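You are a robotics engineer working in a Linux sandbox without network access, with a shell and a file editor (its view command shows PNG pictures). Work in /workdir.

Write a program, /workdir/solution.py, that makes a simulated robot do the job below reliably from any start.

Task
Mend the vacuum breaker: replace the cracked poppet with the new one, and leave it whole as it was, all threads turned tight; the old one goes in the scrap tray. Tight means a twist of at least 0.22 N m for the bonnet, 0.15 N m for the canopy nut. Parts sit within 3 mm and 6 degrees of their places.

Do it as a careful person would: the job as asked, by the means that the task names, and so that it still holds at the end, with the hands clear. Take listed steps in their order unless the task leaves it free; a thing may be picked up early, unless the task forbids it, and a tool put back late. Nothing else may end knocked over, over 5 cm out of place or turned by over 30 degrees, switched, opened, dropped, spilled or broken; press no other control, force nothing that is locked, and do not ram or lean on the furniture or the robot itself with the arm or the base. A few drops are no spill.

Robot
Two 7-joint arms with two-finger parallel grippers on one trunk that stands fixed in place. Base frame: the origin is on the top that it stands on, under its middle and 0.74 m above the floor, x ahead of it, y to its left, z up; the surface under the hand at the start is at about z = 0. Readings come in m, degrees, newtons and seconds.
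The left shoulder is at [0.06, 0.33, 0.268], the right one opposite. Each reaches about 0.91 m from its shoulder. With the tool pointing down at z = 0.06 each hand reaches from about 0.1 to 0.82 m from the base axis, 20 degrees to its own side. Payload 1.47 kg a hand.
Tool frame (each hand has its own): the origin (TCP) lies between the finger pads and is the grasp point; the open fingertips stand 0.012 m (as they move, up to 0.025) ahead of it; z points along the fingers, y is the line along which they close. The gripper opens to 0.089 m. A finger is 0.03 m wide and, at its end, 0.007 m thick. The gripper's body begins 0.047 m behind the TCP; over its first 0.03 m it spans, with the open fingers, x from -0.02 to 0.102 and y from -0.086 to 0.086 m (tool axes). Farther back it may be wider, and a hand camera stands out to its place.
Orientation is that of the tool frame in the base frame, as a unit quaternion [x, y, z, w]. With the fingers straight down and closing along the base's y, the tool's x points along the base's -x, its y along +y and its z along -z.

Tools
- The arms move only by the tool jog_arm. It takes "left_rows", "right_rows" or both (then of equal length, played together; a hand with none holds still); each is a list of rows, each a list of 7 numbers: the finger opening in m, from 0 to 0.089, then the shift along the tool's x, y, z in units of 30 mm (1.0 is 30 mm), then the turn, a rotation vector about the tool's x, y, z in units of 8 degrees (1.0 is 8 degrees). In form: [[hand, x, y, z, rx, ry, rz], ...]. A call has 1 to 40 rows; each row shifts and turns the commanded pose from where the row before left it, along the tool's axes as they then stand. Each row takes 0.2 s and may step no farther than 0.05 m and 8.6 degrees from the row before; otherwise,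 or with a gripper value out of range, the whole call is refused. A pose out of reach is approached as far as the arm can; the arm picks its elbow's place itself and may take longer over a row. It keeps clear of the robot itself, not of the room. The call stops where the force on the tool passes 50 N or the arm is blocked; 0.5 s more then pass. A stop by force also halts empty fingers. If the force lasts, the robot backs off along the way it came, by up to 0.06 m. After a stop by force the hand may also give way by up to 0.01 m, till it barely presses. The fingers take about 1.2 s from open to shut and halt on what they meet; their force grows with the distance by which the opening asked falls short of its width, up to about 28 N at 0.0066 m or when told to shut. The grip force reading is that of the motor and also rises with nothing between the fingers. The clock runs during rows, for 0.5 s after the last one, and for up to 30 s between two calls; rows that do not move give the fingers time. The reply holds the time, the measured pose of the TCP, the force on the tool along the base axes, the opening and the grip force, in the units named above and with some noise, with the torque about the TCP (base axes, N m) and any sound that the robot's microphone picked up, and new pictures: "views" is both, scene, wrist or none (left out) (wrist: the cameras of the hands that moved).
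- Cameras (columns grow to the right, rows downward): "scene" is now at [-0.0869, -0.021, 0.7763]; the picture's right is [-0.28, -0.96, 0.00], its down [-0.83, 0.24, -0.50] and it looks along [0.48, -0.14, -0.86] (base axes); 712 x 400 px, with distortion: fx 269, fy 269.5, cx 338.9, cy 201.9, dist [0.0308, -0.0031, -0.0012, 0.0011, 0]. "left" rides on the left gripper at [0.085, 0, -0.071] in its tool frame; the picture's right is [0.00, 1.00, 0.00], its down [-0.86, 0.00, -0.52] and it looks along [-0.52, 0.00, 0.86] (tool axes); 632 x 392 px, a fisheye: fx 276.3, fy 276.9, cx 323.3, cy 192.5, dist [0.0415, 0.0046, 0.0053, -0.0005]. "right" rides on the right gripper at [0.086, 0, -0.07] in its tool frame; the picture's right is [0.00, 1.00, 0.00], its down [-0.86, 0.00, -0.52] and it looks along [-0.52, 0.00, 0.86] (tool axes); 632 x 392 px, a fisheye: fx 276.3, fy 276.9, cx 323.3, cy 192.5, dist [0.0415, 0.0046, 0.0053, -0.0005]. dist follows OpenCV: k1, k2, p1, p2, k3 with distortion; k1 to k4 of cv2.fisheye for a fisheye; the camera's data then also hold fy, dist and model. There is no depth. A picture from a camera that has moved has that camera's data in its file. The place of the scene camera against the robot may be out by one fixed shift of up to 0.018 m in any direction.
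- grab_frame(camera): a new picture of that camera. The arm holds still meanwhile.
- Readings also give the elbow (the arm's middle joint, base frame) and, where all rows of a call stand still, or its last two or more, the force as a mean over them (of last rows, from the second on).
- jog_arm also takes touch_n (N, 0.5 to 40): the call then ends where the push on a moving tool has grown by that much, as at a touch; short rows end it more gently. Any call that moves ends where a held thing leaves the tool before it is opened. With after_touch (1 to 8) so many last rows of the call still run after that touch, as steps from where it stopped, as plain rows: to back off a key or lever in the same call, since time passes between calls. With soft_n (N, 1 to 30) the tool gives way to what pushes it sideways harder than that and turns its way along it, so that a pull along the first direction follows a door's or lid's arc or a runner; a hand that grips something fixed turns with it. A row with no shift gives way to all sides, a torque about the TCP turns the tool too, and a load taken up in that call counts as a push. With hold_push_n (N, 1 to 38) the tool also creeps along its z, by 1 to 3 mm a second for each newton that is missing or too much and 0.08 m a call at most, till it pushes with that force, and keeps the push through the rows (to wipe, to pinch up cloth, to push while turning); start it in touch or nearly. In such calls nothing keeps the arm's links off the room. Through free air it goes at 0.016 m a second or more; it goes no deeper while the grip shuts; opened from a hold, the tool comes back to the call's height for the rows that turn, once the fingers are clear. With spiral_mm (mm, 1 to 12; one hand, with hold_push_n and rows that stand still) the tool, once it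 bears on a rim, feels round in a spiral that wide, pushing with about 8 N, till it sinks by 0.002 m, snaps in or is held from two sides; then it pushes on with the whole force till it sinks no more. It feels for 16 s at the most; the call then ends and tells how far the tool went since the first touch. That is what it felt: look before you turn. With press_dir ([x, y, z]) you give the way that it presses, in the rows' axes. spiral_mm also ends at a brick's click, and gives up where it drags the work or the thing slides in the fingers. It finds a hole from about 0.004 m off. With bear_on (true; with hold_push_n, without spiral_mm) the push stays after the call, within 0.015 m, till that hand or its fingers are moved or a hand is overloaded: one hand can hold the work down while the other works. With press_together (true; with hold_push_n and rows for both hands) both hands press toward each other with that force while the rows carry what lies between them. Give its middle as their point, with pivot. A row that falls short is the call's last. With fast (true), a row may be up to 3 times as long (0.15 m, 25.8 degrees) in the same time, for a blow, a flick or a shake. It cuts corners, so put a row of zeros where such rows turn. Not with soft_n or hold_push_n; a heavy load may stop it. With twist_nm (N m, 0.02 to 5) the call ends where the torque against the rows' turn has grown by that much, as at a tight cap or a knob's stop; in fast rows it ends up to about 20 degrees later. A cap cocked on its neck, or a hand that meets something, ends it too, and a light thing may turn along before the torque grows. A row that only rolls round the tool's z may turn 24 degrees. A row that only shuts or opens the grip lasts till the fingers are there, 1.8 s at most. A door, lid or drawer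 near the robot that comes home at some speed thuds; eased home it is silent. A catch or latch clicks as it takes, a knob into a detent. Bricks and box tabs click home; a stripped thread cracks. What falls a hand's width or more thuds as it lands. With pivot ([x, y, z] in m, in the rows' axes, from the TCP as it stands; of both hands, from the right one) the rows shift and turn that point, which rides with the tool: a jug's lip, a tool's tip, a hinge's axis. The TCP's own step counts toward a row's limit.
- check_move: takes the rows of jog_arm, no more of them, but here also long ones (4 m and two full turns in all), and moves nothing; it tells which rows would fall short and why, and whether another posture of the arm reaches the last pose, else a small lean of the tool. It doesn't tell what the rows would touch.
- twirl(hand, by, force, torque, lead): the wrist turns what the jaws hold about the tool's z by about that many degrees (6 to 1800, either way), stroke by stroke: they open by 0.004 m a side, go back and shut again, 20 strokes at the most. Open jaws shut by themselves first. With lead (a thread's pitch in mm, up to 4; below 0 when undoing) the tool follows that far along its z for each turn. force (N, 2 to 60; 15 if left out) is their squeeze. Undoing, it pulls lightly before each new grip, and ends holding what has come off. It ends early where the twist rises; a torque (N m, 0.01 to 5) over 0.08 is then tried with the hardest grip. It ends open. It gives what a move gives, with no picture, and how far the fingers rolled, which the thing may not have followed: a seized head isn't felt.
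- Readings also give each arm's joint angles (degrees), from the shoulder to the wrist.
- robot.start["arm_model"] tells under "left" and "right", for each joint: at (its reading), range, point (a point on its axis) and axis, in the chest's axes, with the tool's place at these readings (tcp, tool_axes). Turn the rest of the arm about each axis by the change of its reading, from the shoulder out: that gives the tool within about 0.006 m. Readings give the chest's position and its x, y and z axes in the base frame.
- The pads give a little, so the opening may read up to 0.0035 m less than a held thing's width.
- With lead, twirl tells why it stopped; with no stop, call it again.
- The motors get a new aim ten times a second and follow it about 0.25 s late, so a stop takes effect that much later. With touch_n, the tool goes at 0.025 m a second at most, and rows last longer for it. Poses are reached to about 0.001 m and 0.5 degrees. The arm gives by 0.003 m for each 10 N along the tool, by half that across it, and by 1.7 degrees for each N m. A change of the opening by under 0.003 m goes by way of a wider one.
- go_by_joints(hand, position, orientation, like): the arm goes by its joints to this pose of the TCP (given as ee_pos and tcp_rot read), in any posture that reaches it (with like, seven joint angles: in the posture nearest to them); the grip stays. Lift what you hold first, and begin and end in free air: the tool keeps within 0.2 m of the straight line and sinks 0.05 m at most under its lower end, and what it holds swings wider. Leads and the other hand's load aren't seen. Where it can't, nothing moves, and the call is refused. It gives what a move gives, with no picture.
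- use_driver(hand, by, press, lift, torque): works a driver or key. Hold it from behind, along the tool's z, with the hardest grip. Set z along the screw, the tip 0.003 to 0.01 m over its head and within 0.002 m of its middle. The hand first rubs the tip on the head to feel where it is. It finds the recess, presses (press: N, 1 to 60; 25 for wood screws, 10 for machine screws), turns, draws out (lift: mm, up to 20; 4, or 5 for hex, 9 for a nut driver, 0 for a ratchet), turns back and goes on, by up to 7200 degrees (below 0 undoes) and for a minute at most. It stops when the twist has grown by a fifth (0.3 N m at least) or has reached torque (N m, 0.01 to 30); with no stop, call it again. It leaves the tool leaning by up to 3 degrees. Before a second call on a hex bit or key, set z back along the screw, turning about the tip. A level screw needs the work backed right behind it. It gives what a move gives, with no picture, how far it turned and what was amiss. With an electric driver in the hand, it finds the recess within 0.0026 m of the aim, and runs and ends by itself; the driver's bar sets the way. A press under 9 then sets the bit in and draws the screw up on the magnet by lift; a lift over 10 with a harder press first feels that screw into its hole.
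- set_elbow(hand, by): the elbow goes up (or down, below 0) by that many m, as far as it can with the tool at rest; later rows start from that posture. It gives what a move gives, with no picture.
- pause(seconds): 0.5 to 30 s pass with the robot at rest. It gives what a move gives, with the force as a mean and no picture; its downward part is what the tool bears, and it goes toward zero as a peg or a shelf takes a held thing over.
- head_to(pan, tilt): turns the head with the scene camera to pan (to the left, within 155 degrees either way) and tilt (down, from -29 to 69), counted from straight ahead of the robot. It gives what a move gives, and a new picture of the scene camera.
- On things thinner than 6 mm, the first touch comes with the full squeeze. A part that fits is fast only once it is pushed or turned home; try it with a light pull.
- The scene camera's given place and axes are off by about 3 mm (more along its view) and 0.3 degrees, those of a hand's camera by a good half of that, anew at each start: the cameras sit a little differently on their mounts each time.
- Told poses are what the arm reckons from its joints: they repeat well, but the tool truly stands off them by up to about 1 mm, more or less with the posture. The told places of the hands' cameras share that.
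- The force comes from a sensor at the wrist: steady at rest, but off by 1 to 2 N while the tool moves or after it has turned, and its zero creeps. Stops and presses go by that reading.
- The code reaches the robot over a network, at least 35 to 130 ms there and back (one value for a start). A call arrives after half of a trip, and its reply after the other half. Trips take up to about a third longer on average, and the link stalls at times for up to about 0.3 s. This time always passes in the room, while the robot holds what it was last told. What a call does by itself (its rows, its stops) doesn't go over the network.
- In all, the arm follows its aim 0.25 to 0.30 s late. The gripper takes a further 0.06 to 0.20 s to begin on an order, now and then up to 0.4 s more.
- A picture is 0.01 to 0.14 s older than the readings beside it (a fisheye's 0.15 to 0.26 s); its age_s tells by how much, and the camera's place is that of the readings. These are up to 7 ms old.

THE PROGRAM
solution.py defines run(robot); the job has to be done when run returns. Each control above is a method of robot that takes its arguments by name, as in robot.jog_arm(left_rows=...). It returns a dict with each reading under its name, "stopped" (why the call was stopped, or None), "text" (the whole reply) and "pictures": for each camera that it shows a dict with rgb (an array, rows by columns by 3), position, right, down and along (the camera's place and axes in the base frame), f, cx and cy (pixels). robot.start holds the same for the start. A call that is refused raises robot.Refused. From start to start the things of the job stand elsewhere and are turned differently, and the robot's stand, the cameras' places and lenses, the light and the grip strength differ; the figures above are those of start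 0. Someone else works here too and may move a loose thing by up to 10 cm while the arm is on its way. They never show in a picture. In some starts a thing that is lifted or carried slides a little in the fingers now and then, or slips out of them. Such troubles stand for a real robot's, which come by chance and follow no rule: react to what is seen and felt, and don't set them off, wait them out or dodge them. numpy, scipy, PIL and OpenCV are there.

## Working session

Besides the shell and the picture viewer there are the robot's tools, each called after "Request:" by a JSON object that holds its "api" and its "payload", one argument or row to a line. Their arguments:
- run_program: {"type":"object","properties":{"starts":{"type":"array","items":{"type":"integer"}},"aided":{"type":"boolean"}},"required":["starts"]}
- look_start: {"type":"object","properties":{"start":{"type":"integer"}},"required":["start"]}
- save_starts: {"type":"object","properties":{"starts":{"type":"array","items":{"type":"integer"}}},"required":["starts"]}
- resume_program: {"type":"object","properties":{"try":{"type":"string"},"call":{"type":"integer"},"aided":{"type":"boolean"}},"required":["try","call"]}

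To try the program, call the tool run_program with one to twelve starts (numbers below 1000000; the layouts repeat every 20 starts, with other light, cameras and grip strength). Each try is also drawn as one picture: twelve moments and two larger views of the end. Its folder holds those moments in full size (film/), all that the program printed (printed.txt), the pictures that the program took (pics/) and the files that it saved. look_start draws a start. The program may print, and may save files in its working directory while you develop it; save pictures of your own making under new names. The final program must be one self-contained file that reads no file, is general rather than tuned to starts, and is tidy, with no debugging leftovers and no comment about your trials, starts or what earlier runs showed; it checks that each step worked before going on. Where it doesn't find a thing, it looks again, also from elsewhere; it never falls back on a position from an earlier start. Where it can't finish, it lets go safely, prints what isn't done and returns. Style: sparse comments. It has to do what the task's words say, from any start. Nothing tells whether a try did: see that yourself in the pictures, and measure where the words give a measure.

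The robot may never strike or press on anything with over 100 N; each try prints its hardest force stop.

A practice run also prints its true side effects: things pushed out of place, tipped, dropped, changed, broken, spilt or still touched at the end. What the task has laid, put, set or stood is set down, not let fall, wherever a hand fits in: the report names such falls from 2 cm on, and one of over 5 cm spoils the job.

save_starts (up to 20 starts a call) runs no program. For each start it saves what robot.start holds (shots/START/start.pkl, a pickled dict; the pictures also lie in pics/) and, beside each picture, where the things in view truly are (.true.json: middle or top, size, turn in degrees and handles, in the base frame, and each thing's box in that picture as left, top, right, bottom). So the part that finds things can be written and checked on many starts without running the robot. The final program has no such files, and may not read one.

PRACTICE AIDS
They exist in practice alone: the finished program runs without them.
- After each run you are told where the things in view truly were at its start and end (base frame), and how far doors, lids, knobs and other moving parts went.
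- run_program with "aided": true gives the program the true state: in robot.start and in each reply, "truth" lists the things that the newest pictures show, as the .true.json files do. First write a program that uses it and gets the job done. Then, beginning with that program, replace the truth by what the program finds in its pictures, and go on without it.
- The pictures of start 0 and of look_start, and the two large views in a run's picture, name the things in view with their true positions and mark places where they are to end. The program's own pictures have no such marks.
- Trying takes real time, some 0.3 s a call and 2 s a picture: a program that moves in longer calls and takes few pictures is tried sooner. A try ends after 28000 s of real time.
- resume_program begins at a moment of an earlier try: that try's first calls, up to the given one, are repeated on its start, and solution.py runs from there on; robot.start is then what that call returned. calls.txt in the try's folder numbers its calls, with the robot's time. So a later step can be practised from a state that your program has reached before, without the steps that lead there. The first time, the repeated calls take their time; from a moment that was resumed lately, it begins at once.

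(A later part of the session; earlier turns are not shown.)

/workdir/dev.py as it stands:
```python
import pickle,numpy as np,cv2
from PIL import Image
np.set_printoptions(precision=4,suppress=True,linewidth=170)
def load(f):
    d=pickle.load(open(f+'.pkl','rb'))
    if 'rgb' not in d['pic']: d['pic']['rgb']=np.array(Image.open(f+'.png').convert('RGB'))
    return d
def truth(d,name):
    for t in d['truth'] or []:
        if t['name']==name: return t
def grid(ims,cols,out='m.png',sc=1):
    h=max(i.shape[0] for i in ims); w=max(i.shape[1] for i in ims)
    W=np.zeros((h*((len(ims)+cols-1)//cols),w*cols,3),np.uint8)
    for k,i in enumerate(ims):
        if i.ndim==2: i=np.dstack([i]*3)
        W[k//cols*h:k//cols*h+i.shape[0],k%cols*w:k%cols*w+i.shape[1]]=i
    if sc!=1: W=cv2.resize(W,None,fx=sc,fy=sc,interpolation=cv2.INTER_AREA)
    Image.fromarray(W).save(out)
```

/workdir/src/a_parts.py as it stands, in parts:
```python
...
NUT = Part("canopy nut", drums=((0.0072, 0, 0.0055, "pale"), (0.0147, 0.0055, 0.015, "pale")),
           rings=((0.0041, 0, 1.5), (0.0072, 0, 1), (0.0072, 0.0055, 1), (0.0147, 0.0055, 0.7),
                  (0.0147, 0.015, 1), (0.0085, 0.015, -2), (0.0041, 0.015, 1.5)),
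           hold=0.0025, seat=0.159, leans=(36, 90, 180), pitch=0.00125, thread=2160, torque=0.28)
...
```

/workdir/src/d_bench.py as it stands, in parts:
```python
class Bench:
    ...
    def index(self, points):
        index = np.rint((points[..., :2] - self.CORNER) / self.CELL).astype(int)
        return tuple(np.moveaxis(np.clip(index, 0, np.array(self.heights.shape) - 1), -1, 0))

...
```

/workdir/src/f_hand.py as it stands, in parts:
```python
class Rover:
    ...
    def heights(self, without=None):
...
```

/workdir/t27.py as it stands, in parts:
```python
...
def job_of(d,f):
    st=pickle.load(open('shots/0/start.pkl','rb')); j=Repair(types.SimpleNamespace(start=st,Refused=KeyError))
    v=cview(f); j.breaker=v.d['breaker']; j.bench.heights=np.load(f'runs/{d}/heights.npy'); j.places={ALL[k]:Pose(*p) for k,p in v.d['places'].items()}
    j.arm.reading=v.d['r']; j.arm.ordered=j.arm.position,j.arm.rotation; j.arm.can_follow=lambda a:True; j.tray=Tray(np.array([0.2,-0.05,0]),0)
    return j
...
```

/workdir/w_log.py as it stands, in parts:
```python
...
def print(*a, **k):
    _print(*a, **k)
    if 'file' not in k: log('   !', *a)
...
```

```bash
cd /workdir && cat src/g_job.py w_log.py w_drop.py t27.py ed.py ev3.sh
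```

```text
class Repair(Handler):
    """The steps of the job."""

    SWING = 150

    def clear_right_arm(self):
        wrist = float(np.clip(self.robot.start["right_joint angles"][6], -120, 120))
        for base, elbow in ((30, 35), (20, 45), (35, 50)):
            angles = [base, 0, 0, elbow, 0, 100, wrist]
            position, rotation = forward_kinematics(self.robot.start, "right", angles)
            try:
                self.robot.go_by_joints(hand="right", position=position.tolist(),
                                        orientation=rotation.as_quat().tolist(), like=angles)
                return
            except self.robot.Refused:
                continue

    def circle_breaker(self):
        views = []
        for roll, height in ((-135, 0.26), (-45, 0.26), (45, 0.26), (135, 0.26), (120, 0.21), (0, 0.21), (-120, 0.21)):
            if views:
                self.arm.turn(roll - self.arm.aim.roll)
            if self.arm.miss(Aim(self.breaker + height * UP, roll)) > 0.005:
                self.travel(Aim(self.breaker + height * UP, roll))
            views.append(self.look())
        return views

    def locate(self, whole):
        self.clear_right_arm()
        self.breaker = self.find_breaker()
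        self.views = self.circle_breaker()
        for guess in scan(whole, self.views, disc(self.breaker, 0.03)):
            axis, on_hand, quality = calibrate(self.views, guess.pose.foot)
            if quality > 0.33:
                self.breaker, self.camera_error = axis, (on_hand, np.zeros(3))
                self.views = [view.correct(*self.camera_error) for view in self.views]
                self.places = {part: self.on_axis(part.seat) for part in (OLD, BONNET, CANOPY, NUT)}
                return
        raise Trouble(f"the {whole.name} does not look as expected")

    def survey(self, spare):
        front, views = self.breaker - [0.14, 0, 0], []
        for spot, rolls in ((front + [0, 0.1, 0], [-90]), (front - [0, 0.07, 0], [0, 100])):
            views += [self.look() for _ in self.lookouts([spot], rolls)]
        far = self.views[:4] + views
        self.tray = self.bench.find_tray([view.without(self.breaker_points()) for view in far])
        self.tray = self.tray or self.search_tray(front)
        find = max(self.bench_fits(spare, far, 0.6), key=merit, default=Find(0))
        if find.score > self.SURE:
            self.places[spare] = find.pose
        else:
            self.search(spare, front)
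        known = self.breaker_points(), tray_corners(self.tray), surface(spare, self.places[spare])
        self.bench.chart(self.views + views, known)

    def feel_axis(self, part):
        """Shutting on the part draws the hand onto the axis along the line of the fingers."""
        lines, offsets = [], []
        for roll in (-20, -80, -140):
            self.grip_mounted(part, roll, part.seat)
            self.arm.rest(2)
            lines.append(self.arm.rotation.apply([0, 1, 0])[:2])
            offsets.append(lines[-1] @ (self.arm.position - self.breaker)[:2])
        shift = np.append(np.linalg.lstsq(lines, offsets, rcond=None)[0], 0)
        on_hand, in_room = self.camera_error
        self.breaker, self.camera_error = self.breaker + shift, (on_hand, in_room + shift)

    def axis_aim(self, part, roll, foot):
        return Aim(self.breaker + (foot + part.hold + fingertip(part.width)) * UP, roll)

    def above_mounted(self, part, roll):
        top = max(part.level(part.thread) + part.height, part.entry)
        return self.axis_aim(part, roll, top + 0.016 - part.hold)

    def grip_mounted(self, part, roll, foot):
        """Takes a new grip on a part that sits on the breaker; returns the twist read with open fingers."""
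        grasp = self.axis_aim(part, roll, foot)
        if self.held:
            self.release(self.on_axis(foot))
            self.arm.turn(roll - self.arm.aim.roll)
            self.arm.trim()
            self.arm.move(grasp)
        else:
            self.arm.set_grip(part.width + (0.006 if part in (OLD, NEW) else 0.014))
            self.travel(self.above_mounted(part, roll))
            self.arm.move(grasp, 0.004, touch_n=4)
        if self.arm.miss(grasp) > 0.005:
            if part in self.handled:
                self.places.pop(part)
            raise Trouble(f"the fingers do not get round the {part.name}")
        idle = self.arm.twist
        self.arm.set_grip(0)
        self.hold(part, self.on_axis(foot))
        self.check_grip()
        return idle

    def unscrew(self, part, foot):
        """Strokes are sized so that the thread runs out within one, not between two."""
        count = int(np.ceil((part.thread + 120) / (2 * self.SWING)))
        stroke = (part.thread + 120) / count
        undone = (foot - part.seat) / part.pitch * 360
        for _ in range(count + 4):
            self.grip_mounted(part, -stroke / 2, part.level(undone))
            self.arm.turn(stroke, part.pitch, 20 if undone > 100 else 12, pull=0.004)
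            self.check_grip()
            undone += stroke
            if self.arm.miss(self.arm.aim) < 0.0018 and undone > part.thread / 2:
                return
        self.release(self.on_axis(part.level(undone)))
        raise Trouble(f"the {part.name} does not come off")

    def take_off(self, part):
        foot = (self.held_pose() if self.held else self.places[part]).foot[2]
        if part.thread:
            self.unscrew(part, foot)
        else:
            self.grip_mounted(part, 0, foot)
        self.handled.add(part)
        clear = raised(self.arm.aim, part.entry + 0.018 - self.held_pose().foot[2])
        self.arm.move(clear, 0.005, touch_n=8)
        self.check_grip()
        if self.arm.miss(clear) > 0.005:
            self.release(self.held_pose())
            raise Trouble(f"the {part.name} sticks")

    def insert(self, part):
        rest = part.level(part.thread)
        self.travel(self.upright_at(self.breaker + (part.entry + 0.018) * UP))
        self.inspect_held()
        home = self.upright_at(self.breaker + rest * UP)
        depth = part.entry - rest
        self.arm.move(raised(home, depth + 0.008))
        short = self.lower(home, depth + 0.008)
        if short > 0.4 * depth:
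            self.arm.rest(3, hold_push_n=4, spiral_mm=3)
            short = self.lower(raised(self.arm.aim, home.position[2] - self.arm.aim.position[2]), depth)
        if short > max(0.4 * depth, 0.004):
            raise Trouble(f"the {part.name} does not go in")

    def tighten(self, part):
        """Goes on in small steps until the twist is there; tells whether it came."""
        idle = self.grip_mounted(part, 60, part.seat)
        twists = []
        while len(twists) < (18 if max(twists, default=0) > 0.14 else 8):
            self.arm.turn(-4)
            twists.append(self.arm.twist - idle)
            if twists[-1] > part.torque:
                break
        self.check_grip()
        return twists[-1] > 0.75 * part.torque

    def screw(self, part):
        """Tells whether the part came tight after as many turns as its thread has."""
        left = part.thread
        for _ in range(int(part.thread / self.SWING / 2) + 5):
            self.grip_mounted(part, self.SWING, part.level(left))
            push = {"hold_push_n": 3} if left > part.thread - 500 or left < -100 else {}
            rate = 8 if left == part.thread or left < 2 * self.SWING + 100 else 16
            stopped = self.arm.turn(-2 * self.SWING, part.pitch, rate, twist_nm=0.2, **push)
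            self.check_grip()
            left -= self.SWING - self.arm.aim.roll
            if stopped and self.tighten(part):
                return left < 300
        return False

    def confirm(self, part):
        views = [self.look()]
        self.arm.turn(-np.copysign(self.SWING, self.arm.aim.roll))
        find = fit_on_axis(part, views + [self.look()], self.on_axis(part.seat))
        if find.edge < 0.12:
            self.places.pop(part)
            raise Trouble(f"the {part.name} is not in its place")
        if find.pose.foot[2] > part.seat + 0.003:
            self.places[part] = find.pose
            self.take_off(part)
            raise Trouble(f"the {part.name} does not sit home")

    def remove(self, part):
        if not self.held:
            self.pick(part)
        if self.mounted(part) or part not in self.handled:
            self.take_off(part)
        if part is OLD:
            self.scrap()
            self.check_scrap()
        else:
            self.park()
            self.sight(part, 0.03)

    def check_scrap(self):
        self.tray_stayed()
        if OLD not in self.places or not self.sight(OLD, 0.12):
            self.search(OLD, self.tray.centre)
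        if tray_depth(self.tray, surface(OLD, self.places[OLD])).min() < -0.003:
            raise Trouble(f"the {OLD.name} is not in the tray")

    def install(self, part):
        if not self.held:
            self.pick(part)
        if self.held:
            self.insert(part)
        if part.thread and not self.screw(part):
            self.take_off(part)
            raise Trouble(f"the {part.name} does not run down its thread")
        if self.held:
            self.release(self.on_axis(part.seat), 0.005 if part is NEW else 0.012)
            self.arm.move(self.above_mounted(part, self.arm.aim.roll), 0.015)
        else:
            self.travel(self.above_mounted(part, 0))
        self.confirm(part)

    def recheck_tray(self, part):
        if part in self.places and tray_depth(self.tray, self.places[part].foot) > 0:
            next(self.lookouts([self.tray.centre]), None)
            self.check_scrap()
        else:
            self.remove(part)

    def withdraw(self):
        if not self.held:
            self.arm.set_grip(max(self.arm.grip, min(self.arm.opening + 0.006, WIDE)))
        if self.arm.position[2] < 0.22:
            self.arm.move(self.arm.backed(self.arm.aim, 0.03), 0.005, touch_n=8)
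        position, roll, pitch = self.arm.aim
        if not self.arm.can_follow([raised(self.arm.aim, 0.08)]):
            freer = position + 0.04 * unit(self.arm.EASY_SPOT - position)
            self.arm.move(Aim(freer, roll, pitch / 3), 0.005, touch_n=5)

    def persist(self, step, part):
        for _ in range(4):
            try:
                return step(part)
            except (Trouble, self.robot.Refused) as trouble:
                print(f"Trying again: {trouble}.")
                self.withdraw()
        return step(part)

    def leave(self):
        try:
            self.withdraw()
            if self.held:
                self.park()
            self.travel(raised(self.arm.aim, max(0.28 - self.arm.position[2], 0)))
        except (Trouble, self.robot.Refused) as trouble:
            print(f"The hand could not be drawn back fully: {trouble}.")

    def work(self):
        steps = [(self.locate, WHOLE, "find"), (self.survey, NEW, "find"), (self.feel_axis, NUT, "grip")]
        steps += [(self.remove, part, "take off") for part in (NUT, CANOPY, BONNET)] + [(self.remove, OLD, "scrap")]
        steps += [(self.install, part, "fit") for part in (NEW, BONNET, CANOPY, NUT)]
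        steps += [(self.recheck_tray, OLD, "check on")]
        try:
            while steps:
                self.persist(*steps[0][:2])
                steps.pop(0)
            print("The vacuum breaker is mended.")
        except (Trouble, self.robot.Refused) as trouble:
            print(f"Stopped: {trouble}. Not done: " + "; ".join(f"{verb} the {part.name}" for _, part, verb in steps))
        self.leave()


def run(robot):
    Repair(robot).work()


# ---------------- development wrapper ----------------
import pickle, sys, traceback, time
from PIL import Image
np.set_printoptions(precision=4, suppress=True, linewidth=200)
NAMES = {'canopy nut': 'nut', 'canopy': 'can', 'bonnet': 'bon', 'cracked poppet': 'old', 'new poppet': 'new', 'scrap tray': 'tray', 'vacuum breaker': 'x'}
LIMIT = 1100
T0 = time.time()
class Halt(Exception): pass
def log(*a):
    with open('log.txt', 'a') as f: print(*a, file=f)
def stack():
    f = sys._getframe(); out = []; part = None
    while f:
        n = f.f_code.co_name
        if n == 'run': break
        if n not in ('stack', 'call', 'jog', 'work', 'persist', 'remove', 'install', '<genexpr>', '<lambda>', '<listcomp>', 'inner'): out.append(n)
        p = f.f_locals.get('part')
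        if part is None and isinstance(p, Part): part = p
        f = f.f_back
    return out[::-1], part
class Proxy:
    def __init__(s, robot):
        s.robot = robot; s.start = robot.start; s.Refused = robot.Refused; s.n = 0; s.truth = {}; s.job = None; s.checks = 0; s.note(robot.start)
    def note(s, r):
        out = ''
        for t in r.get('truth') or []:
            if t['name'] in NAMES:
                if s.truth.get(t['name']) != t: out += f" {NAMES[t['name']]}:{t['centre']},{t['yaw']:.0f},{t['tilt']}"
                s.truth[t['name']] = t
        return out
    def __getattr__(s, name):
        def call(**kw):
            r = getattr(s.robot, name)(**kw); s.n += 1
            st, part = stack()
            if s.job and s.job.held: part = s.job.held
            if s.n > 1500 or r.get('time_s', 0) > LIMIT or time.time() - T0 > 3000: raise Halt('watchdog')
            if name == 'check_move':
                if 'every row' not in r['text']: log(s.n, '   check', r['text'][:260].replace('\n', ' '))
                return r
            if 'left_ee_pos' in r:
                ex = [l for l in r['text'].split('\n') if not l.startswith(('left', 'right', 'chest', 'head', 'time_s', 'stop'))]
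                log(s.n, r['time_s'], NAMES[part.name] if part else '-', '.'.join(st), r['left_ee_pos'], 'q7', r['left_joint angles'][6], 'F', r.get('left_mean force', r['left_force']), 'Tz', r['left_torque'][2], 'o', r['left_opening'], s.note(r), ('STOP ' + r['stopped'][:150]) if r['stopped'] else '', str(ex)[:300] if ex else '')
            for cam, pic in (r.get('pictures') or {}).items():
                tag = [x for x in st if x not in ('look', 'rest')]
                f = f"v{s.n:03d}_{NAMES[part.name] if part else 'x'}_{'-'.join(tag[-2:])}"
                Image.fromarray(pic['rgb']).save(f + '.png'); j = s.job
                pickle.dump({'pic': {k: v for k, v in pic.items() if k != 'rgb'}, 'truth': r.get('truth'), 'r': {k: v for k, v in r.items() if k != 'pictures'}, 'shift': j.camera_error[0], 'offset': j.camera_error[1], 'breaker': j.breaker,
                             'held': j.held and (j.held.name, tuple(j.in_hand)), 'places': {p.name: tuple(v) for p, v in j.places.items()}}, open(f + '.pkl', 'wb'))
            return r
        return call
_init = Rover.__init__
def init(self, robot):
    _init(self, robot); robot.job = self
Rover.__init__ = init
def traced(owner, name, show):
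    old = getattr(owner, name) if owner else globals()[name]
    def inner(*a, **k):
        t = time.process_time(); out = old(*a, **k); log('   #', name, show(out, *a), 'cpu %.1f' % (time.process_time() - t)); return out
    setattr(owner, name, inner) if owner else globals().__setitem__(name, inner)
def err(part, pose):
    t = PROXY[0].truth.get(part.name)
    if pose is None: return f'{part.name} NONE truth {t and (t["centre"], t["tilt"])}'
    mid = pose.foot + pose.axis * part.height / 2
    return f'{part.name} mid {mid} lean {lean(pose.axis):.0f}' + (f' err {((mid - t["centre"]) * 1e3).round(1)} tilt {t["tilt"]}' if t else '')
def fnd(part, f): return err(part, f.pose if f else None) + (' s%.2f c%.2f e%.2f' % (f.score, 0, f.edge) if f else '')
PROXY = []; LAST = []
_refine = refine
def refine(*a, **k):
    f = _refine(*a, **k); LAST.append(f); return f
def top(n=3):
    out = ' '.join('(%.2f c%.2f e%.2f %s l%.0f)' % (f.score, f.score / (f.edge + 1e-9) - 0.15, f.edge, f.pose.foot.round(3), lean(f.pose.axis)) for f in sorted(LAST, key=merit)[::-1][:n]); LAST.clear(); return out
traced(Finder, 'sight', lambda o, s, p, r: err(p, o) + ' ' + top(1))
traced(Finder, 'bench_fits', lambda o, s, p, v, r: fnd(p, max(o, key=merit, default=None)) + ' ' + top(1))
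traced(None, 'perched_fits', lambda o, p, v, r: fnd(p, max(o, key=merit, default=None)) + ' ' + top(0))
traced(Finder, 'spot_is_free', lambda o, s, p, r: (o, p))
traced(Bench, 'find_tray', lambda o, *a: (o, PROXY[0].truth.get('scrap tray', {}).get('centre')))
traced(None, 'fit_held', lambda o, p, v, q: fnd(p, o) + f' moved {((o.pose.foot - q.foot) * 1e3).round(1)}' + top(0))
traced(None, 'fit_on_axis', lambda o, p, v, q: fnd(p, o) + top(0))
traced(None, 'calibrate', lambda o, *a: (o, top(1)))
traced(Repair, 'feel_axis', lambda o, s, p: (s.camera_error[1] * 1e3, s.breaker))
traced(Handler, 'lower', lambda o, *a: round(o * 1e3, 1))
traced(Bench, 'chart', lambda o, s, *a: np.save('heights.npy', s.heights))
_print = print
def print(*a, **k):
    _print(*a, **k)
    if 'file' not in k: log('   !', *a)
_run = run
def run(robot):
    p = Proxy(robot); PROXY.append(p)
    try: _run(p)
    except Exception:
        print(traceback.format_exc()[-100:]); log(traceback.format_exc())
        after(p)
def after(p): pass
traced(Handler, 'plan_grasp', lambda o, *a: (o.aim.position, round(o.aim.roll), o.aim.pitch, round(o.opening, 3), round(o.cost, 1), o.by_rim))
traced(Handler, 'placing_aim', lambda o, s, p, q, r=0: (p, round(q), o and (round(o.roll), round(o.pitch))))
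LIMIT = 1500
RNG = np.random.default_rng()
def let_fall(job):
    arm = job.arm; part = job.held
    arm.grip = min(arm.opening + 0.03, WIDE); arm.rest(); arm.rest(8)
    log('   ! DROPPED', part.name, PROXY[0].truth.get(part.name, {}).get('centre'), PROXY[0].truth.get(part.name, {}).get('tilt'))
def topple(job, home, radius=0.07, height=(0.065, 0.09)):
    part = job.held; arm = job.arm
    room = job.bench.distance(job.heights() > 0)
    for k in range(2500):
        spot = home + np.append(RNG.uniform(-radius, radius, 2) * (1 + k / 700), RNG.uniform(*height))
        if room[job.bench.index(spot)] < part.radius + 0.004: continue
        aim = job.aim_with(job.in_hand.foot, spot, RNG.uniform(-150, 150), 58)
        if job.choose([Option(aim, 0.05)], job.over, job.heights()): break
    else: raise Halt('no spot')
    job.travel(job.over(aim)); arm.move(aim, 0.02)
    let_fall(job); job.held = None
    arm.move(job.over(aim), 0.02)
def work_a(self):
    self.locate(WHOLE); self.survey(NEW); self.feel_axis(NUT)
    part = PART
    if part is NEW: self.release(self.on_axis(NUT.seat)); self.arm.move(raised(self.arm.aim, 0.04))
    else:
        for p in (NUT, CANOPY, BONNET):
            self.persist(self.remove, p)
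            if p is part: break
    home = self.places[part].foot
    def upset(part):
        for k in range(6):
            if part not in self.places: self.search(part, self.arm.position)
            o = lean(self.places[part].axis) < 5 and self.choose([o for o in self.grasp_options(part, self.places[part]) if o.aim.pitch == -45], self.approach, self.heights(part))
            if not o: self.pick(part); self.park(0, 0.07)
            elif self.seize(part, o): return topple(self, home)
    for i in range(8):
        self.persist(upset, part)
        t = self.arm.reading['time_s']
        try: self.persist(lambda part: self.held and self.park() or self.pick(part), part)
        except Trouble as e: print('FAILED', i, e); break
        log('   ! RECOVERED', i, round(self.arm.reading['time_s'] - t), PROXY[0].truth[part.name]['tilt'])
        try: self.park(0, 0.07)
        except Trouble as e: print(e)
        if self.arm.reading['time_s'] > 750: break
    self.leave()
if MODE == 'a': Repair.work = work_a
if MODE == 'b':
    DONE = set()
    _take_off, _seize = Repair.take_off, Handler.seize
    def fumble(job, tilt, rise):
        arm = job.arm; part = job.held; start = arm.aim
        d = RNG.uniform(0, 2 * np.pi); a = RNG.uniform(0, tilt); n = int(a / 7) + 1
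        rows = [[0.0, 0, 0, 0, float(np.cos(d) * a / n / 8), float(np.sin(d) * a / n / 8), 0]] * n
        arm.move(start._replace(position=start.position + np.append(RNG.normal(0, 0.002, 2), rise)))
        arm.jog(rows); let_fall(job)
        arm.jog([[float(arm.grip), 0, 0, 0, -r[4], -r[5], 0] for r in rows]); arm.move(raised(start, 0.06), 0.01); arm.set_grip(0); job.check_grip()
    def take_off(self, part):
        _take_off(self, part)
        if ('t', part) not in DONE:
            DONE.add(('t', part))
            if RNG.random() < P_TOP: fumble(self, 8, 0)
    def seize(self, part, option):
        ok = _seize(self, part, option)
        if ok and ('s', part) not in DONE and NEW in self.handled:
            DONE.add(('s', part))
            if RNG.random() < P_BENCH: fumble(self, 30, -0.01)
        return ok
    Repair.take_off, Handler.seize = take_off, seize
from sdev import *
import types
np.set_printoptions(precision=4,suppress=True)
ALL={p.name:p for p in PARTS.values()}
def job_of(d,f):
    st=pickle.load(open('shots/0/start.pkl','rb')); j=Repair(types.SimpleNamespace(start=st,Refused=KeyError))
    v=cview(f); j.breaker=v.d['breaker']; j.bench.heights=np.load(f'runs/{d}/heights.npy'); j.places={ALL[k]:Pose(*p) for k,p in v.d['places'].items()}
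    j.arm.reading=v.d['r']; j.arm.ordered=j.arm.position,j.arm.rotation; j.arm.can_follow=lambda a:True; j.tray=Tray(np.array([0.2,-0.05,0]),0)
    return j
if __name__=='__main__':
  for d,c in (('022_start24',[0.319,0.108]),('022_start31',[0.451,-0.151]),('022_start27',[0.325,-0.26])):
    j=job_of(d,sorted(glob.glob(f'runs/{d}/v*_nut_*search*.png'))[-1]); print(d,open(f'runs/{d}/log.txt').read().count('check left'))
    for pose in (Pose(np.array([*c,0]),UP),Pose(np.array([*c,0.015]),-UP)):
        j.places[NUT]=pose; t=time.time()
        try: o=j.plan_grasp(NUT,[]); print(o,round(time.time()-t,1))
        except Trouble as e: print(e)
def sub(f, a, b):
    f = 'src/' + f + '.py' if '.' not in f else f
    s = open(f).read()
    assert s.count(a) == 1, (f, s.count(a), a[:60])
    open(f, 'w').write(s.replace(a, b))
def between(f, start, end, new):
    f = 'src/' + f + '.py' if '.' not in f else f
    s = open(f).read()
    assert s.count(start) == 1, (f, s.count(start), start)
    i = s.index(start); j = s.index(end, i + 1) if end else len(s)
    open(f, 'w').write(s[:i] + new + s[j:])
#!/bin/bash
grep -E '^\s+(!|# (bench_fits|perched_fits|plan_grasp|sight.*NONE))' $1/log.txt | tail -n +2 | sed 's/array//g; s/np.float64//g; s/ cpu.*//; s/^ *//; s/, /,/g; s/  */ /g; s/# bench_fits/find/; s/# perched_fits/top/; s/# plan_grasp/ grasp/; s/ (0\.[0-9]* c[^)]*) (0\.[0-9]* c[^)]*) (0\.[0-9]* c[^)]*)$//; s/[()]//g; s/,False//; s/\(\.[0-9][0-9][0-9]\)[0-9]/\1/g; s/cracked poppet/old/; s/new poppet/new/; s/canopy nut/nut/;s/Trying again: //' | awk '/NONE/{n++; if(n>2) next} !/NONE/{n=0} {print}' | sed '/NONE/!s/\( e0\.[0-9]*\) .*/\1/' | cut -c1-${2:-130}
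```

```bash
cd /workdir && cat sdev.py hshow.py && cat > t28.py <<'E'
from t27 import *
for d,c in (('022_start24',[0.319,0.108]),('022_start31',[0.451,-0.151])):
    j=job_of(d,sorted(glob.glob(f'runs/{d}/v*_nut_*search*.png'))[-1])
    h=j.heights(NUT); i=j.bench.index(np.array([*c,0])); print(d,j.breaker)
    np.set_printoptions(linewidth=250)
    for row in (h[i[0]+14:i[0]-15:-1,i[1]+16:i[1]-17:-1]*100).round().astype(int): print(' '.join('%2d'%v if v else ' .' for v in row))
E
python3 t28.py; ls runs/022_start24/*search*.png | tail -4; ls runs/022_start31/*search*.png | tail -4
```

```text
from dev import *
import glob,time
for _f in sorted(glob.glob('/workdir/src/*.py')): exec(compile(open(_f).read(),_f,'exec'))
def view(f,shift=None):
    d=load(f); r=dict(d['r'],pictures={'left':d['pic']}); v=View(r); v.d=d; v.name=f; v.fisheye=True
    if shift is None: shift=d.get('shift',np.zeros(3))
    v.p=np.array(r['left_ee_pos']); return v.correct(shift,0)
PARTS={'nut':NUT,'can':CANOPY,'bon':BONNET,'old':OLD,'new':NEW}
def tpose(v,part):
    t=truth(v.d,part.name)
    if t is None or t['tilt']>8: return None
    return Pose(np.array(t['centre'])-part.height/2*UP,UP)
def crop(v,pt,half,size,im=None,gamma=0.7):
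    uv=v.project(pt); r=int(half/np.linalg.norm(pt-v.origin)*v.focal[0]); k=size/(2*r)
    M=np.array([[k,0,size/2-k*uv[0]],[0,k,size/2-k*uv[1]]])
    if im is None: im=(255*(v.rgb/255)**gamma).astype(np.uint8)
    return cv2.warpAffine(im,M,(size,size),flags=cv2.INTER_CUBIC),(lambda p: v.project(p)@M[:,:2].T+M[:,2])
import os,re
CAL=pickle.load(open('/workdir/cal.pkl','rb')) if os.path.exists('/workdir/cal.pkl') else {}
def cview(f):
    f=f[:-4] if f.endswith('.png') else f; d=os.path.dirname(f)
    if d not in CAL:
        v=view(f); v.origin=v.origin+v.d.get('offset',0)*v.fisheye; return v
    a,sh=CAL[d]; v=view(f,sh)
    if v.fisheye: v.origin=v.origin+(a.round(2)-[0,0.003,0]-a)
    return v
import sys, numpy as np
from PIL import Image
ims=[]
for d in sys.argv[1:]:
    h=np.load(d+'/heights.npy')
    g=(np.clip(h/0.15,0,1)*255).astype(np.uint8)[::-1,::-1]
    ims.append(g)
Image.fromarray(np.hstack(ims)).resize((len(ims)*260*2,190*2),Image.NEAREST).save('m.png')
022_start24 [ 0.3698 -0.0736  0.    ]
 .  .  6  6  6  .  .  .  .  .  .  .  6  6  6  6  6  6  6  6  6  6  6  6  .  .  .  .  .  .  .  .  .
 .  6  6  6  6  6  6  .  .  .  .  .  6  6  6  6  6  6  6  6  6  6  6  6  6  .  .  .  .  .  .  .  .
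 6  6  6  6  6  6  6  6  6  6  .  .  6  6  6  6  6  6  6  6  6  6  6  6  6  .  .  .  .  .  .  .  .
 6  6  6  6  6  6  6  6  6  6  6  .  6  6  6  6  6  6  6  6  6  6  6  6  6  .  .  .  .  .  .  .  .
 .  6  6  6  6  6  6  6  6  6  6  .  6  6  6  6  6  6  6  6  6  6  6  6  6  .  .  .  .  .  .  .  .
 .  .  .  .  .  .  .  6  6  6  .  .  .  6  6  6  6  6  6  6  6  6  6  6  6  .  .  .  .  .  .  .  .
 .  .  .  .  .  .  .  .  .  .  .  .  .  .  .  .  6  6  6  6  6  6  6  6  .  .  .  .  .  .  .  .  .
 .  .  .  .  .  .  .  .  .  .  .  .  .  .  .  .  .  .  6  6  6  6  6  .  .  .  .  .  .  .  .  .  .
 .  .  .  .  .  .  .  .  .  .  .  .  .  .  .  .  .  .  .  .  .  .  .  .  .  .  .  .  .  .  .  .  .
 .  .  .  .  .  .  .  .  .  .  .  .  .  .  .  .  .  .  .  .  .  .  .  .  .  .  .  .  .  .  .  .  .
 .  .  .  .  .  .  .  .  .  .  .  .  .  .  .  .  .  .  .  .  .  .  .  .  .  .  .  .  .  .  .  .  .
 .  .  .  .  .  .  .  .  .  .  .  .  .  .  .  .  .  .  .  .  .  .  .  .  .  .  .  .  .  .  .  .  .
 .  .  .  .  .  .  .  .  .  .  .  .  .  .  .  .  .  .  .  .  .  .  .  .  .  .  .  .  .  .  .  .  .
 .  .  .  .  .  .  .  .  .  .  .  .  .  .  .  .  .  .  .  .  .  .  .  .  .  .  .  .  .  .  .  .  .
 .  .  .  .  .  .  .  .  .  .  .  .  .  .  .  .  .  .  .  .  .  .  .  .  .  .  .  .  .  .  .  .  .
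 .  .  .  .  .  .  6  6  .  .  .  .  .  .  .  .  .  .  .  .  .  .  .  .  .  .  .  .  .  .  .  .  .
 6  6  6  6  6  6  6  6  6  6  6  .  .  .  .  .  .  .  .  .  .  .  .  .  .  .  .  .  .  .  .  .  .
 6  6  6  6  6  6  6  6  6  6  6  6  .  .  .  .  .  6  6  6  6  6  6  .  .  .  .  .  .  .  .  .  .
 6  6  6  6  6  6  6  6  6  6  6  6  .  .  .  .  6  6  6  6  6  6  6  6  .  .  .  .  .  .  .  .  .
 6  6  6  6  6  6  6  6  6  6  6  6  .  .  .  6  6  6  6  6  6  6  6  6  .  .  .  .  .  .  .  .  .
 6  6  6  6  6  6  6  6  6  6  6  6  .  .  .  .  6  6  6  6  6  6  6  .  .  .  .  .  .  .  .  .  .
 6  6  6  6  6  6  6  6  6  6  6  .  .  .  .  .  .  6  6  6  .  .  .  .  .  .  .  .  .  .  .  .  .
 6  6  6  6  6  6  6  6  6  .  .  .  .  .  .  .  .  .  .  .  .  .  .  .  .  .  .  .  .  .  .  .  .
 .  .  .  .  .  .  .  .  .  .  .  .  .  .  .  .  .  .  .  .  .  .  .  .  .  .  .  .  .  .  .  .  .
 .  .  .  .  .  .  .  .  .  .  .  .  .  .  .  .  .  .  .  .  .  .  .  .  .  .  .  .  .  .  .  .  .
 .  .  .  .  .  .  .  .  .  .  .  .  .  .  .  .  .  .  .  .  .  .  .  .  .  .  .  .  .  .  .  .  .
 .  .  .  .  .  .  .  .  .  .  .  .  .  .  .  .  .  .  .  .  .  .  .  .  .  .  .  .  .  .  .  .  .
 .  .  .  .  .  .  .  .  .  .  .  .  .  .  .  .  .  .  .  .  .  .  .  .  .  .  .  .  .  .  .  .  .
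 .  .  .  .  .  .  .  .  .  .  .  .  .  .  .  .  .  .  .  .  .  .  .  .  .  .  .  .  .  .  .  .  .
022_start31 [ 0.37  -0.073  0.   ]
13 14 14 14 14 14 14 15 15 16 16 16 16 17 17 17 17 18 18 18 18 19 19 20 20 20 20 20 21 21 21 21 22
12 12 13 13 13 13 13 14 14 14 14 14 15 15 16 16 16 17 17 17 17 17 18 18 18 18 19 19 20 20 20 20 20
11 11 11 11 11 12 12 12 13 13 13 13 14 14 14 14 15 15 16 16 16 16 17 17 17 17 17 18 18 18 18 19 19
 9 10 10 10 10 10 11 11 11 11 12 12 12 13 13 13 14 14 14 14 14 15 15 16 16 16 16 17 17 17 17 17 18
 8  9  9  9  9  9  9 10 10 10 10 11 11 11 12 12 12 13 13 13 13 14 14 14 14 14 15 15 16 16 16 16 17
 7  7  7  7  7  8  8  9  9  9  9  9 10 10 10 11 11 11 11 12 12 12 13 13 13 13 14 14 14 14 14 15 15
 6  6  6  6  6  6  7  7  7  7  8  8  9  9  9  9 10 10 10 10 11 11 11 11 12 12 12 13 13 13 13 14 14
 5  5  5  5  5  5  6  6  6  6  6  7  7  7  8  8  9  9  9  9  9 10 10 10 10 11 11 11 11 12 12 12 13
 3  3  3  3  3  4  5  5  5  5  5  6  6  6  6  7  7  7  7  8  8  9  9  9  9  9 10 10 10 10 11 11 11
 .  .  .  .  6  3  3  3  3  3  4  5  5  5  5  6  6  6  6  6  7  7  7  7  8  8  9  9  9  9  9 10 10
 .  .  .  .  .  .  .  .  .  .  3  3  3  3  4  5  5  5  5  5  6  6  6  6  6  7  7  7  7  8  8  9  9
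 .  .  .  .  .  .  .  .  .  .  .  .  .  .  3  3  3  3  3  4  5  5  5  5  5  6  6  6  6  6  7  7  7
 .  .  .  .  .  .  .  .  .  .  .  .  .  .  .  .  .  .  .  3  3  3  3  3  4  5  5  5  5  5  6  6  6
 .  .  .  .  .  .  .  .  .  .  .  .  .  .  .  .  .  .  .  .  .  .  .  .  3  3  3  3  3  4  5  5  5
 .  .  .  .  .  .  .  .  .  .  .  .  .  .  .  .  .  .  .  .  .  .  .  .  .  .  .  .  .  3  3  3  3
 .  .  .  .  .  .  .  .  .  .  .  .  .  .  .  .  .  .  .  .  .  .  .  .  .  .  .  .  .  .  .  .  .
 .  .  .  .  .  .  .  .  .  .  .  .  .  .  .  .  .  .  .  .  .  .  .  .  .  .  .  .  .  .  .  .  .
 .  .  .  .  .  .  .  .  .  .  .  .  .  .  .  .  .  .  .  .  .  .  .  .  .  .  .  .  .  .  .  .  .
 .  .  .  .  .  .  .  .  .  .  .  .  .  .  .  .  .  .  .  .  .  .  .  .  .  .  .  .  .  .  .  .  .
 .  .  .  .  .  .  .  .  .  .  .  .  .  .  .  .  .  .  .  .  .  .  .  .  .  .  .  .  .  .  .  .  .
 .  .  .  .  .  .  .  .  .  .  .  .  .  .  .  .  .  .  .  .  .  .  .  .  .  .  .  .  .  .  .  .  .
 .  .  .  .  .  .  .  .  .  .  .  .  .  .  .  .  .  .  .  .  .  .  .  .  .  .  .  .  .  .  .  .  .
14  6 14 14 14  6  6  6  6  6  6  6  6  6  6  6  6  6  6  6  6  6  .  .  .  .  .  .  .  .  .  .  .
14  6 14 14 14 14  6  6  6 10 10 10 10 10 10 10 10 10 10 10  6  6  6  .  .  .  .  .  .  .  .  .  .
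14 14 14 14  6 14 14  6 10 10 10 10 10 10 10 10 10 10 10 10 10  6  6  .  .  .  .  .  .  .  .  .  .
14 14 14 14 14 14 14 14 10 10 10 10 10 10 10 10 10 10 10 10 10 10  6  .  .  .  .  .  .  .  .  .  .
14 14 14 14 14 12 14 10 14 10 10 10 10 10 10 10 10 10 10 10 10 10 10  .  .  .  .  .  .  .  .  .  .
16 16 14 14 14 14 14 14 14 10 10 10 10 10 10 10 10 10 10 10 10 10 10  .  .  .  .  .  .  .  .  .  .
16 16 16 14 14 14 14 14 10 10 10 10 10 10 10 10 10 10 10 10 10 10 10  6  .  .  .  .  .  .  .  .  .
runs/022_start24/v121_nut_pick-search.png
runs/022_start24/v125_nut_pick-search.png
runs/022_start24/v128_nut_pick-search.png
runs/022_start24/v131_nut_pick-search.png
runs/022_start31/v121_nut_pick-search.png
runs/022_start31/v125_nut_pick-search.png
runs/022_start31/v128_nut_pick-search.png
runs/022_start31/v131_nut_pick-search.png
```

```bash
cd /workdir && cat mont.py; python3 - <<'E'
from PIL import Image
import numpy as np,glob
a=sorted(glob.glob('runs/022_start24/*search*.png')); b=sorted(glob.glob('runs/022_start31/*search*.png'))
print(len(a),len(b))
ims=[np.array(Image.open(f)) for f in (a[-1],a[-3],b[-1],b[-2])]
Image.fromarray(np.vstack([np.hstack(ims[:2]),np.hstack(ims[2:])])).save('m.png')
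E
```

```text
import sys
from PIL import Image, ImageDraw
# mont.py out cols scale [crop l,t,r,b|-] [rot|-] files
out,cols,sc,crop,rot=sys.argv[1:6]; fs=sys.argv[6:]; cols=int(cols); sc=float(sc)
ims=[]
for f in fs:
    im=Image.open(f).convert('RGB')
    if crop!='-': im=im.crop(tuple(map(int,crop.split(','))))
    if rot!='-': im=im.rotate(180)
    im=im.resize((int(im.width*sc),int(im.height*sc)),Image.BICUBIC)
    ImageDraw.Draw(im).text((3,3),'/'.join(f.split('/')[-3:]),fill=(255,255,0)); ims.append(im)
w=max(i.width for i in ims);h=max(i.height for i in ims)
W=Image.new('RGB',(w*cols,h*((len(ims)+cols-1)//cols)))
for i,im in enumerate(ims): W.paste(im,((i%cols)*w,(i//cols)*h))
W.save(out)
12 12
```

View /workdir/m.png

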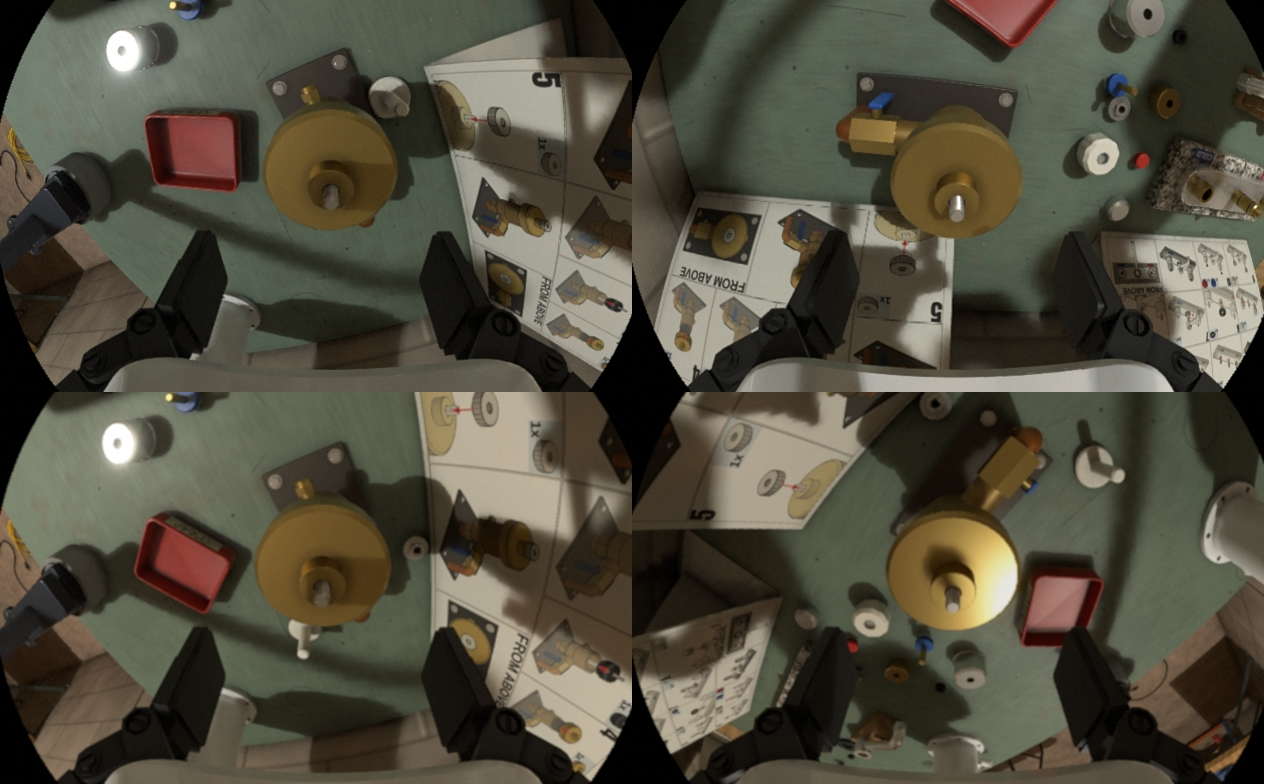

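```bash
cd /workdir && (cat src/*.py w_log.py; echo "MODE='a'; PART=NUT"; cat w_drop.py) > solution.py && python3 -c "import solution"
```

```text
(no output)
```

Request:
{"api": "run_program", "payload": {
  "starts": [2,5,9,13],
  "aided": true
}}

```text
start 2: the program ran to its end; ended at 888 s after 646 calls; force stops 0; side effects: none; picture: runs/023_start2/film.png
truly, at the start (base frame, m): new poppet middle [0.206, -0.2, 0.029], turned 27.0 degrees; canopy middle [0.37, -0.073, 0.14], turned -90.0 degrees; canopy nut middle [0.37, -0.073, 0.167], turned -90.0 degrees; scrap top [0.23, -0.023, 0.004], turned -90.0 degrees; faucet handle middle [0.375, 0.092, 0.017], turned -90.0 degrees; leaflet middle [0.572, -0.248, 0.133], turned -86.0 degrees; blue cartridge middle [0.295, 0.092, 0.025], turned -90.0 degrees; red button middle [0.375, 0.167, 0.008], turned -90.0 degrees; spout cap middle [0.45, 0.162, 0.01], turned -90.0 degrees; bonnet nut middle [0.295, 0.167, 0.011], turned -90.0 degrees; handle flange middle [0.215, 0.092, 0.019], turned -90.0 degrees; scrap tray middle [0.23, -0.023, 0.014], turned -90.0 degrees; seat seal middle [0.215, 0.167, 0.005], turned -90.0 degrees
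truly, at the end (base frame, m): new poppet middle [0.206, -0.2, 0.029], turned 27.0 degrees; canopy middle [0.37, -0.073, 0.14], turned -90.0 degrees; bonnet middle [0.37, -0.073, 0.139], turned -90.0 degrees; canopy nut middle [0.295, -0.245, 0.008], turned -145.0 degrees; scrap top [0.23, -0.023, 0.004], turned -90.0 degrees; leaflet middle [0.572, -0.248, 0.133], turned -86.0 degrees; scrap tray middle [0.23, -0.023, 0.014], turned -90.0 degrees; blue cartridge middle [0.295, 0.092, 0.025], turned -90.0 degrees; handle flange middle [0.215, 0.092, 0.019], turned -90.0 degrees; faucet handle middle [0.375, 0.092, 0.017], turned -90.0 degrees

start 5: the program ran to its end; ended at 861 s after 542 calls; force stops 0; side effects: none; picture: runs/023_start5/film.png
truly, at the start (base frame, m): new poppet middle [0.157, -0.196, 0.029], turned -112.0 degrees; canopy middle [0.32, -0.073, 0.14], turned -90.0 degrees; bonnet middle [0.32, -0.073, 0.139], turned -90.0 degrees; canopy nut middle [0.32, -0.073, 0.167], turned -90.0 degrees; scrap top [0.169, -0.069, 0.004], turned -179.0 degrees; leaflet middle [0.526, -0.227, 0.133], turned -91.0 degrees; faucet handle middle [0.325, 0.092, 0.017], turned -90.0 degrees; spout cap middle [0.4, 0.162, 0.01], turned -90.0 degrees; red button middle [0.325, 0.167, 0.008], turned -90.0 degrees; blue cartridge middle [0.245, 0.092, 0.025], turned -90.0 degrees
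truly, at the end (base frame, m): new poppet middle [0.157, -0.196, 0.029], turned -112.0 degrees; canopy middle [0.32, -0.073, 0.14], turned -90.0 degrees; bonnet middle [0.32, -0.073, 0.139], turned -90.0 degrees; canopy nut middle [0.25, -0.261, 0.008], turned -123.0 degrees; scrap top [0.169, -0.069, 0.004], turned -179.0 degrees; leaflet middle [0.526, -0.227, 0.133], turned -91.0 degrees; scrap tray middle [0.169, -0.069, 0.014], turned -179.0 degrees; blue cartridge middle [0.245, 0.092, 0.025], turned -90.0 degrees; faucet handle middle [0.325, 0.092, 0.017], turned -90.0 degrees; handle flange middle [0.165, 0.092, 0.019], turned -90.0 degrees

start 9: the program ran to its end; ended at 774 s after 566 calls; force stops 0; side effects: none; picture: runs/023_start9/film.png
truly, at the start (base frame, m): new poppet middle [0.377, 0.017, 0.029], turned 30.0 degrees; canopy middle [0.37, -0.073, 0.14], turned -90.0 degrees; canopy nut middle [0.37, -0.073, 0.167], turned -90.0 degrees; scrap top [0.262, -0.021, 0.004], turned -125.0 degrees; faucet handle middle [0.375, 0.092, 0.017], turned -90.0 degrees; leaflet middle [0.569, -0.261, 0.133], turned -88.0 degrees; blue cartridge middle [0.295, 0.092, 0.025], turned -90.0 degrees; red button middle [0.375, 0.167, 0.008], turned -90.0 degrees
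truly, at the end (base frame, m): new poppet middle [0.377, 0.017, 0.029], turned 30.0 degrees; canopy middle [0.37, -0.073, 0.14], turned -90.0 degrees; bonnet middle [0.37, -0.073, 0.139], turned -90.0 degrees; canopy nut middle [0.245, -0.176, 0.008], turned -145.0 degrees; scrap top [0.262, -0.021, 0.004], turned -125.0 degrees; scrap tray middle [0.262, -0.021, 0.014], turned -125.0 degrees; handle flange middle [0.215, 0.092, 0.019], turned -90.0 degrees; blue cartridge middle [0.295, 0.092, 0.025], turned -90.0 degrees; leaflet middle [0.569, -0.261, 0.133], turned -88.0 degrees; faucet handle middle [0.375, 0.092, 0.017], turned -90.0 degrees; bonnet nut middle [0.295, 0.167, 0.011], turned -90.0 degrees; seat seal middle [0.215, 0.167, 0.005], turned -90.0 degrees
Trying again: the canopy nut is not in the fingers.

start 13: the program ran to its end; ended at 823 s after 550 calls; force stops 0; side effects: none; picture: runs/023_start13/film.png
truly, at the start (base frame, m): new poppet middle [0.284, -0.131, 0.029], turned -47.0 degrees; canopy middle [0.37, -0.073, 0.14], turned -90.0 degrees; bonnet middle [0.37, -0.073, 0.139], turned -90.0 degrees; canopy nut middle [0.37, -0.073, 0.167], turned -90.0 degrees; scrap top [0.173, -0.125, 0.004], turned -77.0 degrees; faucet handle middle [0.375, 0.092, 0.017], turned -90.0 degrees; leaflet middle [0.538, -0.178, 0.133], turned -87.0 degrees; blue cartridge middle [0.295, 0.092, 0.025], turned -90.0 degrees; red button middle [0.375, 0.167, 0.008], turned -90.0 degrees; spout cap middle [0.45, 0.162, 0.01], turned -90.0 degrees; handle flange middle [0.215, 0.092, 0.019], turned -90.0 degrees; bonnet nut middle [0.295, 0.167, 0.011], turned -90.0 degrees
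truly, at the end (base frame, m): new poppet middle [0.284, -0.131, 0.029], turned -47.0 degrees; canopy middle [0.371, -0.073, 0.14], turned -90.0 degrees; bonnet middle [0.37, -0.073, 0.139], turned -90.0 degrees; canopy nut middle [0.281, -0.251, 0.008], turned 156.0 degrees; scrap top [0.173, -0.125, 0.004], turned -77.0 degrees; scrap tray middle [0.173, -0.125, 0.014], turned -77.0 degrees; leaflet middle [0.538, -0.178, 0.133], turned -87.0 degrees; blue cartridge middle [0.295, 0.092, 0.025], turned -90.0 degrees; handle flange middle [0.215, 0.092, 0.019], turned -90.0 degrees; faucet handle middle [0.375, 0.092, 0.017], turned -90.0 degrees
```

```bash
cd /workdir; for s in 2 9; do echo == $s; ./ev3.sh runs/023_start$s 110; done; for s in 5 13; do echo == $s; grep '!' runs/023_start$s/log.txt | cut -c1-80; done
```

```text
== 2
 grasp [ 0.274,-0.130, 0.027],-105,0,0.049,1.6
 grasp [ 0.295,-0.245, 0.027],-15,0,0.049,0.0
 grasp [ 0.295 ,-0.245, 0.027],-15,0,0.049,0.0
 grasp [ 0.295 ,-0.244, 0.027],-15,0,0.049,0.0
 grasp [ 0.295,-0.245, 0.027],-15,0,0.049,0.0
 grasp [ 0.295,-0.245, 0.027],-15,0,0.049,0.0
 grasp [ 0.295,-0.245, 0.027],-15,0,0.049,0.0
! RECOVERED 0 13 1
 grasp [ 0.295,-0.245, 0.027],-15,0,0.049,0.0
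 grasp [ 0.295,-0.245, 0.027],-15,0,0.049,0.0
 grasp [ 0.295,-0.245, 0.027],-15,0,0.049,0.0
 grasp [ 0.295,-0.246, 0.027],-15,0,0.049,0.0
 grasp [ 0.294,-0.245, 0.027],-15,0,0.049,0.0
 grasp [ 0.295 ,-0.244, 0.027],-15,0,0.049,0.0
 grasp [ 0.295,-0.245, 0.027],-15,0,0.049,0.0
! RECOVERED 1 13 0
 grasp [ 0.294,-0.244, 0.027],-15,0,0.049,0.0
 grasp [ 0.295,-0.245, 0.027],-15,0,0.049,0.0
 grasp [ 0.294,-0.245, 0.027],-15,0,0.049,0.0
 grasp [ 0.295,-0.245, 0.027],-15,0,0.049,0.0
 grasp [ 0.295,-0.245, 0.027],-15,0,0.049,0.0
 grasp [ 0.294,-0.245, 0.027],-15,0,0.049,0.0
 grasp [ 0.295,-0.245, 0.027],-15,0,0.049,0.0
! RECOVERED 2 13 0
 grasp [ 0.295,-0.245, 0.027],-15,0,0.049,0.0
 grasp [ 0.295,-0.245, 0.027],-15,0,0.049,0.0
 grasp [ 0.295,-0.245, 0.027],-15,0,0.049,0.0
 grasp [ 0.295,-0.245, 0.027],-15,0,0.049,0.0
 grasp [ 0.295,-0.245, 0.027],-15,0,0.049,0.0
 grasp [ 0.295,-0.245, 0.027],-15,0,0.049,0.0
 grasp [ 0.295,-0.245, 0.027],-15,0,0.049,0.0
! RECOVERED 3 13 0
== 9
 grasp [ 0.280,-0.140, 0.027],-105,0,0.049,1.6
 grasp [ 0.245,-0.176 , 0.027],0,0,0.049,0.4
 grasp [ 0.245,-0.175, 0.027],0,0,0.049,0.4
 grasp [ 0.245,-0.174, 0.027],0,0,0.049,0.4
 grasp [ 0.244,-0.175, 0.027],0,0,0.049,0.4
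 grasp [ 0.244,-0.174, 0.027],0,0,0.049,0.0
 grasp [ 0.244,-0.175, 0.027],0,0,0.049,0.4
! RECOVERED 0 13 0
 grasp [ 0.245,-0.174, 0.027],0,0,0.049,0.4
! the nut is not in the fingers.
find nut mid [ 0.245 -0.174 0.007] lean 0 err [ 0.5 1.1 -0.5] tilt 0 s0.68 c0.00 e0.67
 grasp [ 0.245,-0.174, 0.027],0,0,0.049,0.6
 grasp [ 0.244,-0.175, 0.027],0,0,0.049,0.0
 grasp [ 0.245,-0.175, 0.027],0,0,0.049,0.4
 grasp [ 0.244,-0.175, 0.027],0,0,0.049,0.4
 grasp [ 0.245 ,-0.175, 0.027],0,0,0.049,0.4
 grasp [ 0.244,-0.174, 0.027],0,0,0.049,0.4
 grasp [ 0.244,-0.175, 0.027],0,0,0.049,0.4
! RECOVERED 1 13 0
 grasp [ 0.244,-0.175, 0.027],0,0,0.049,0.4
 grasp [ 0.244,-0.174, 0.027],0,0,0.049,0.0
 grasp [ 0.245,-0.175, 0.027],0,0,0.049,0.4
 grasp [ 0.245,-0.175, 0.027],0,0,0.049,0.4
 grasp [ 0.245,-0.175, 0.027],0,0,0.049,0.4
 grasp [ 0.245,-0.175, 0.027],0,0,0.049,0.4
 grasp [ 0.245,-0.175, 0.027],0,0,0.049,0.4
! RECOVERED 2 13 0
== 5
   ! RECOVERED 0 13 0
   ! RECOVERED 1 13 0
   ! RECOVERED 2 13 0
   ! RECOVERED 3 13 0
== 13
   ! DROPPED canopy nut [0.245, 0.032, 0.008] 0
   ! RECOVERED 0 41 0
   ! RECOVERED 1 13 0
   ! RECOVERED 2 14 1
   ! RECOVERED 3 13 0
```

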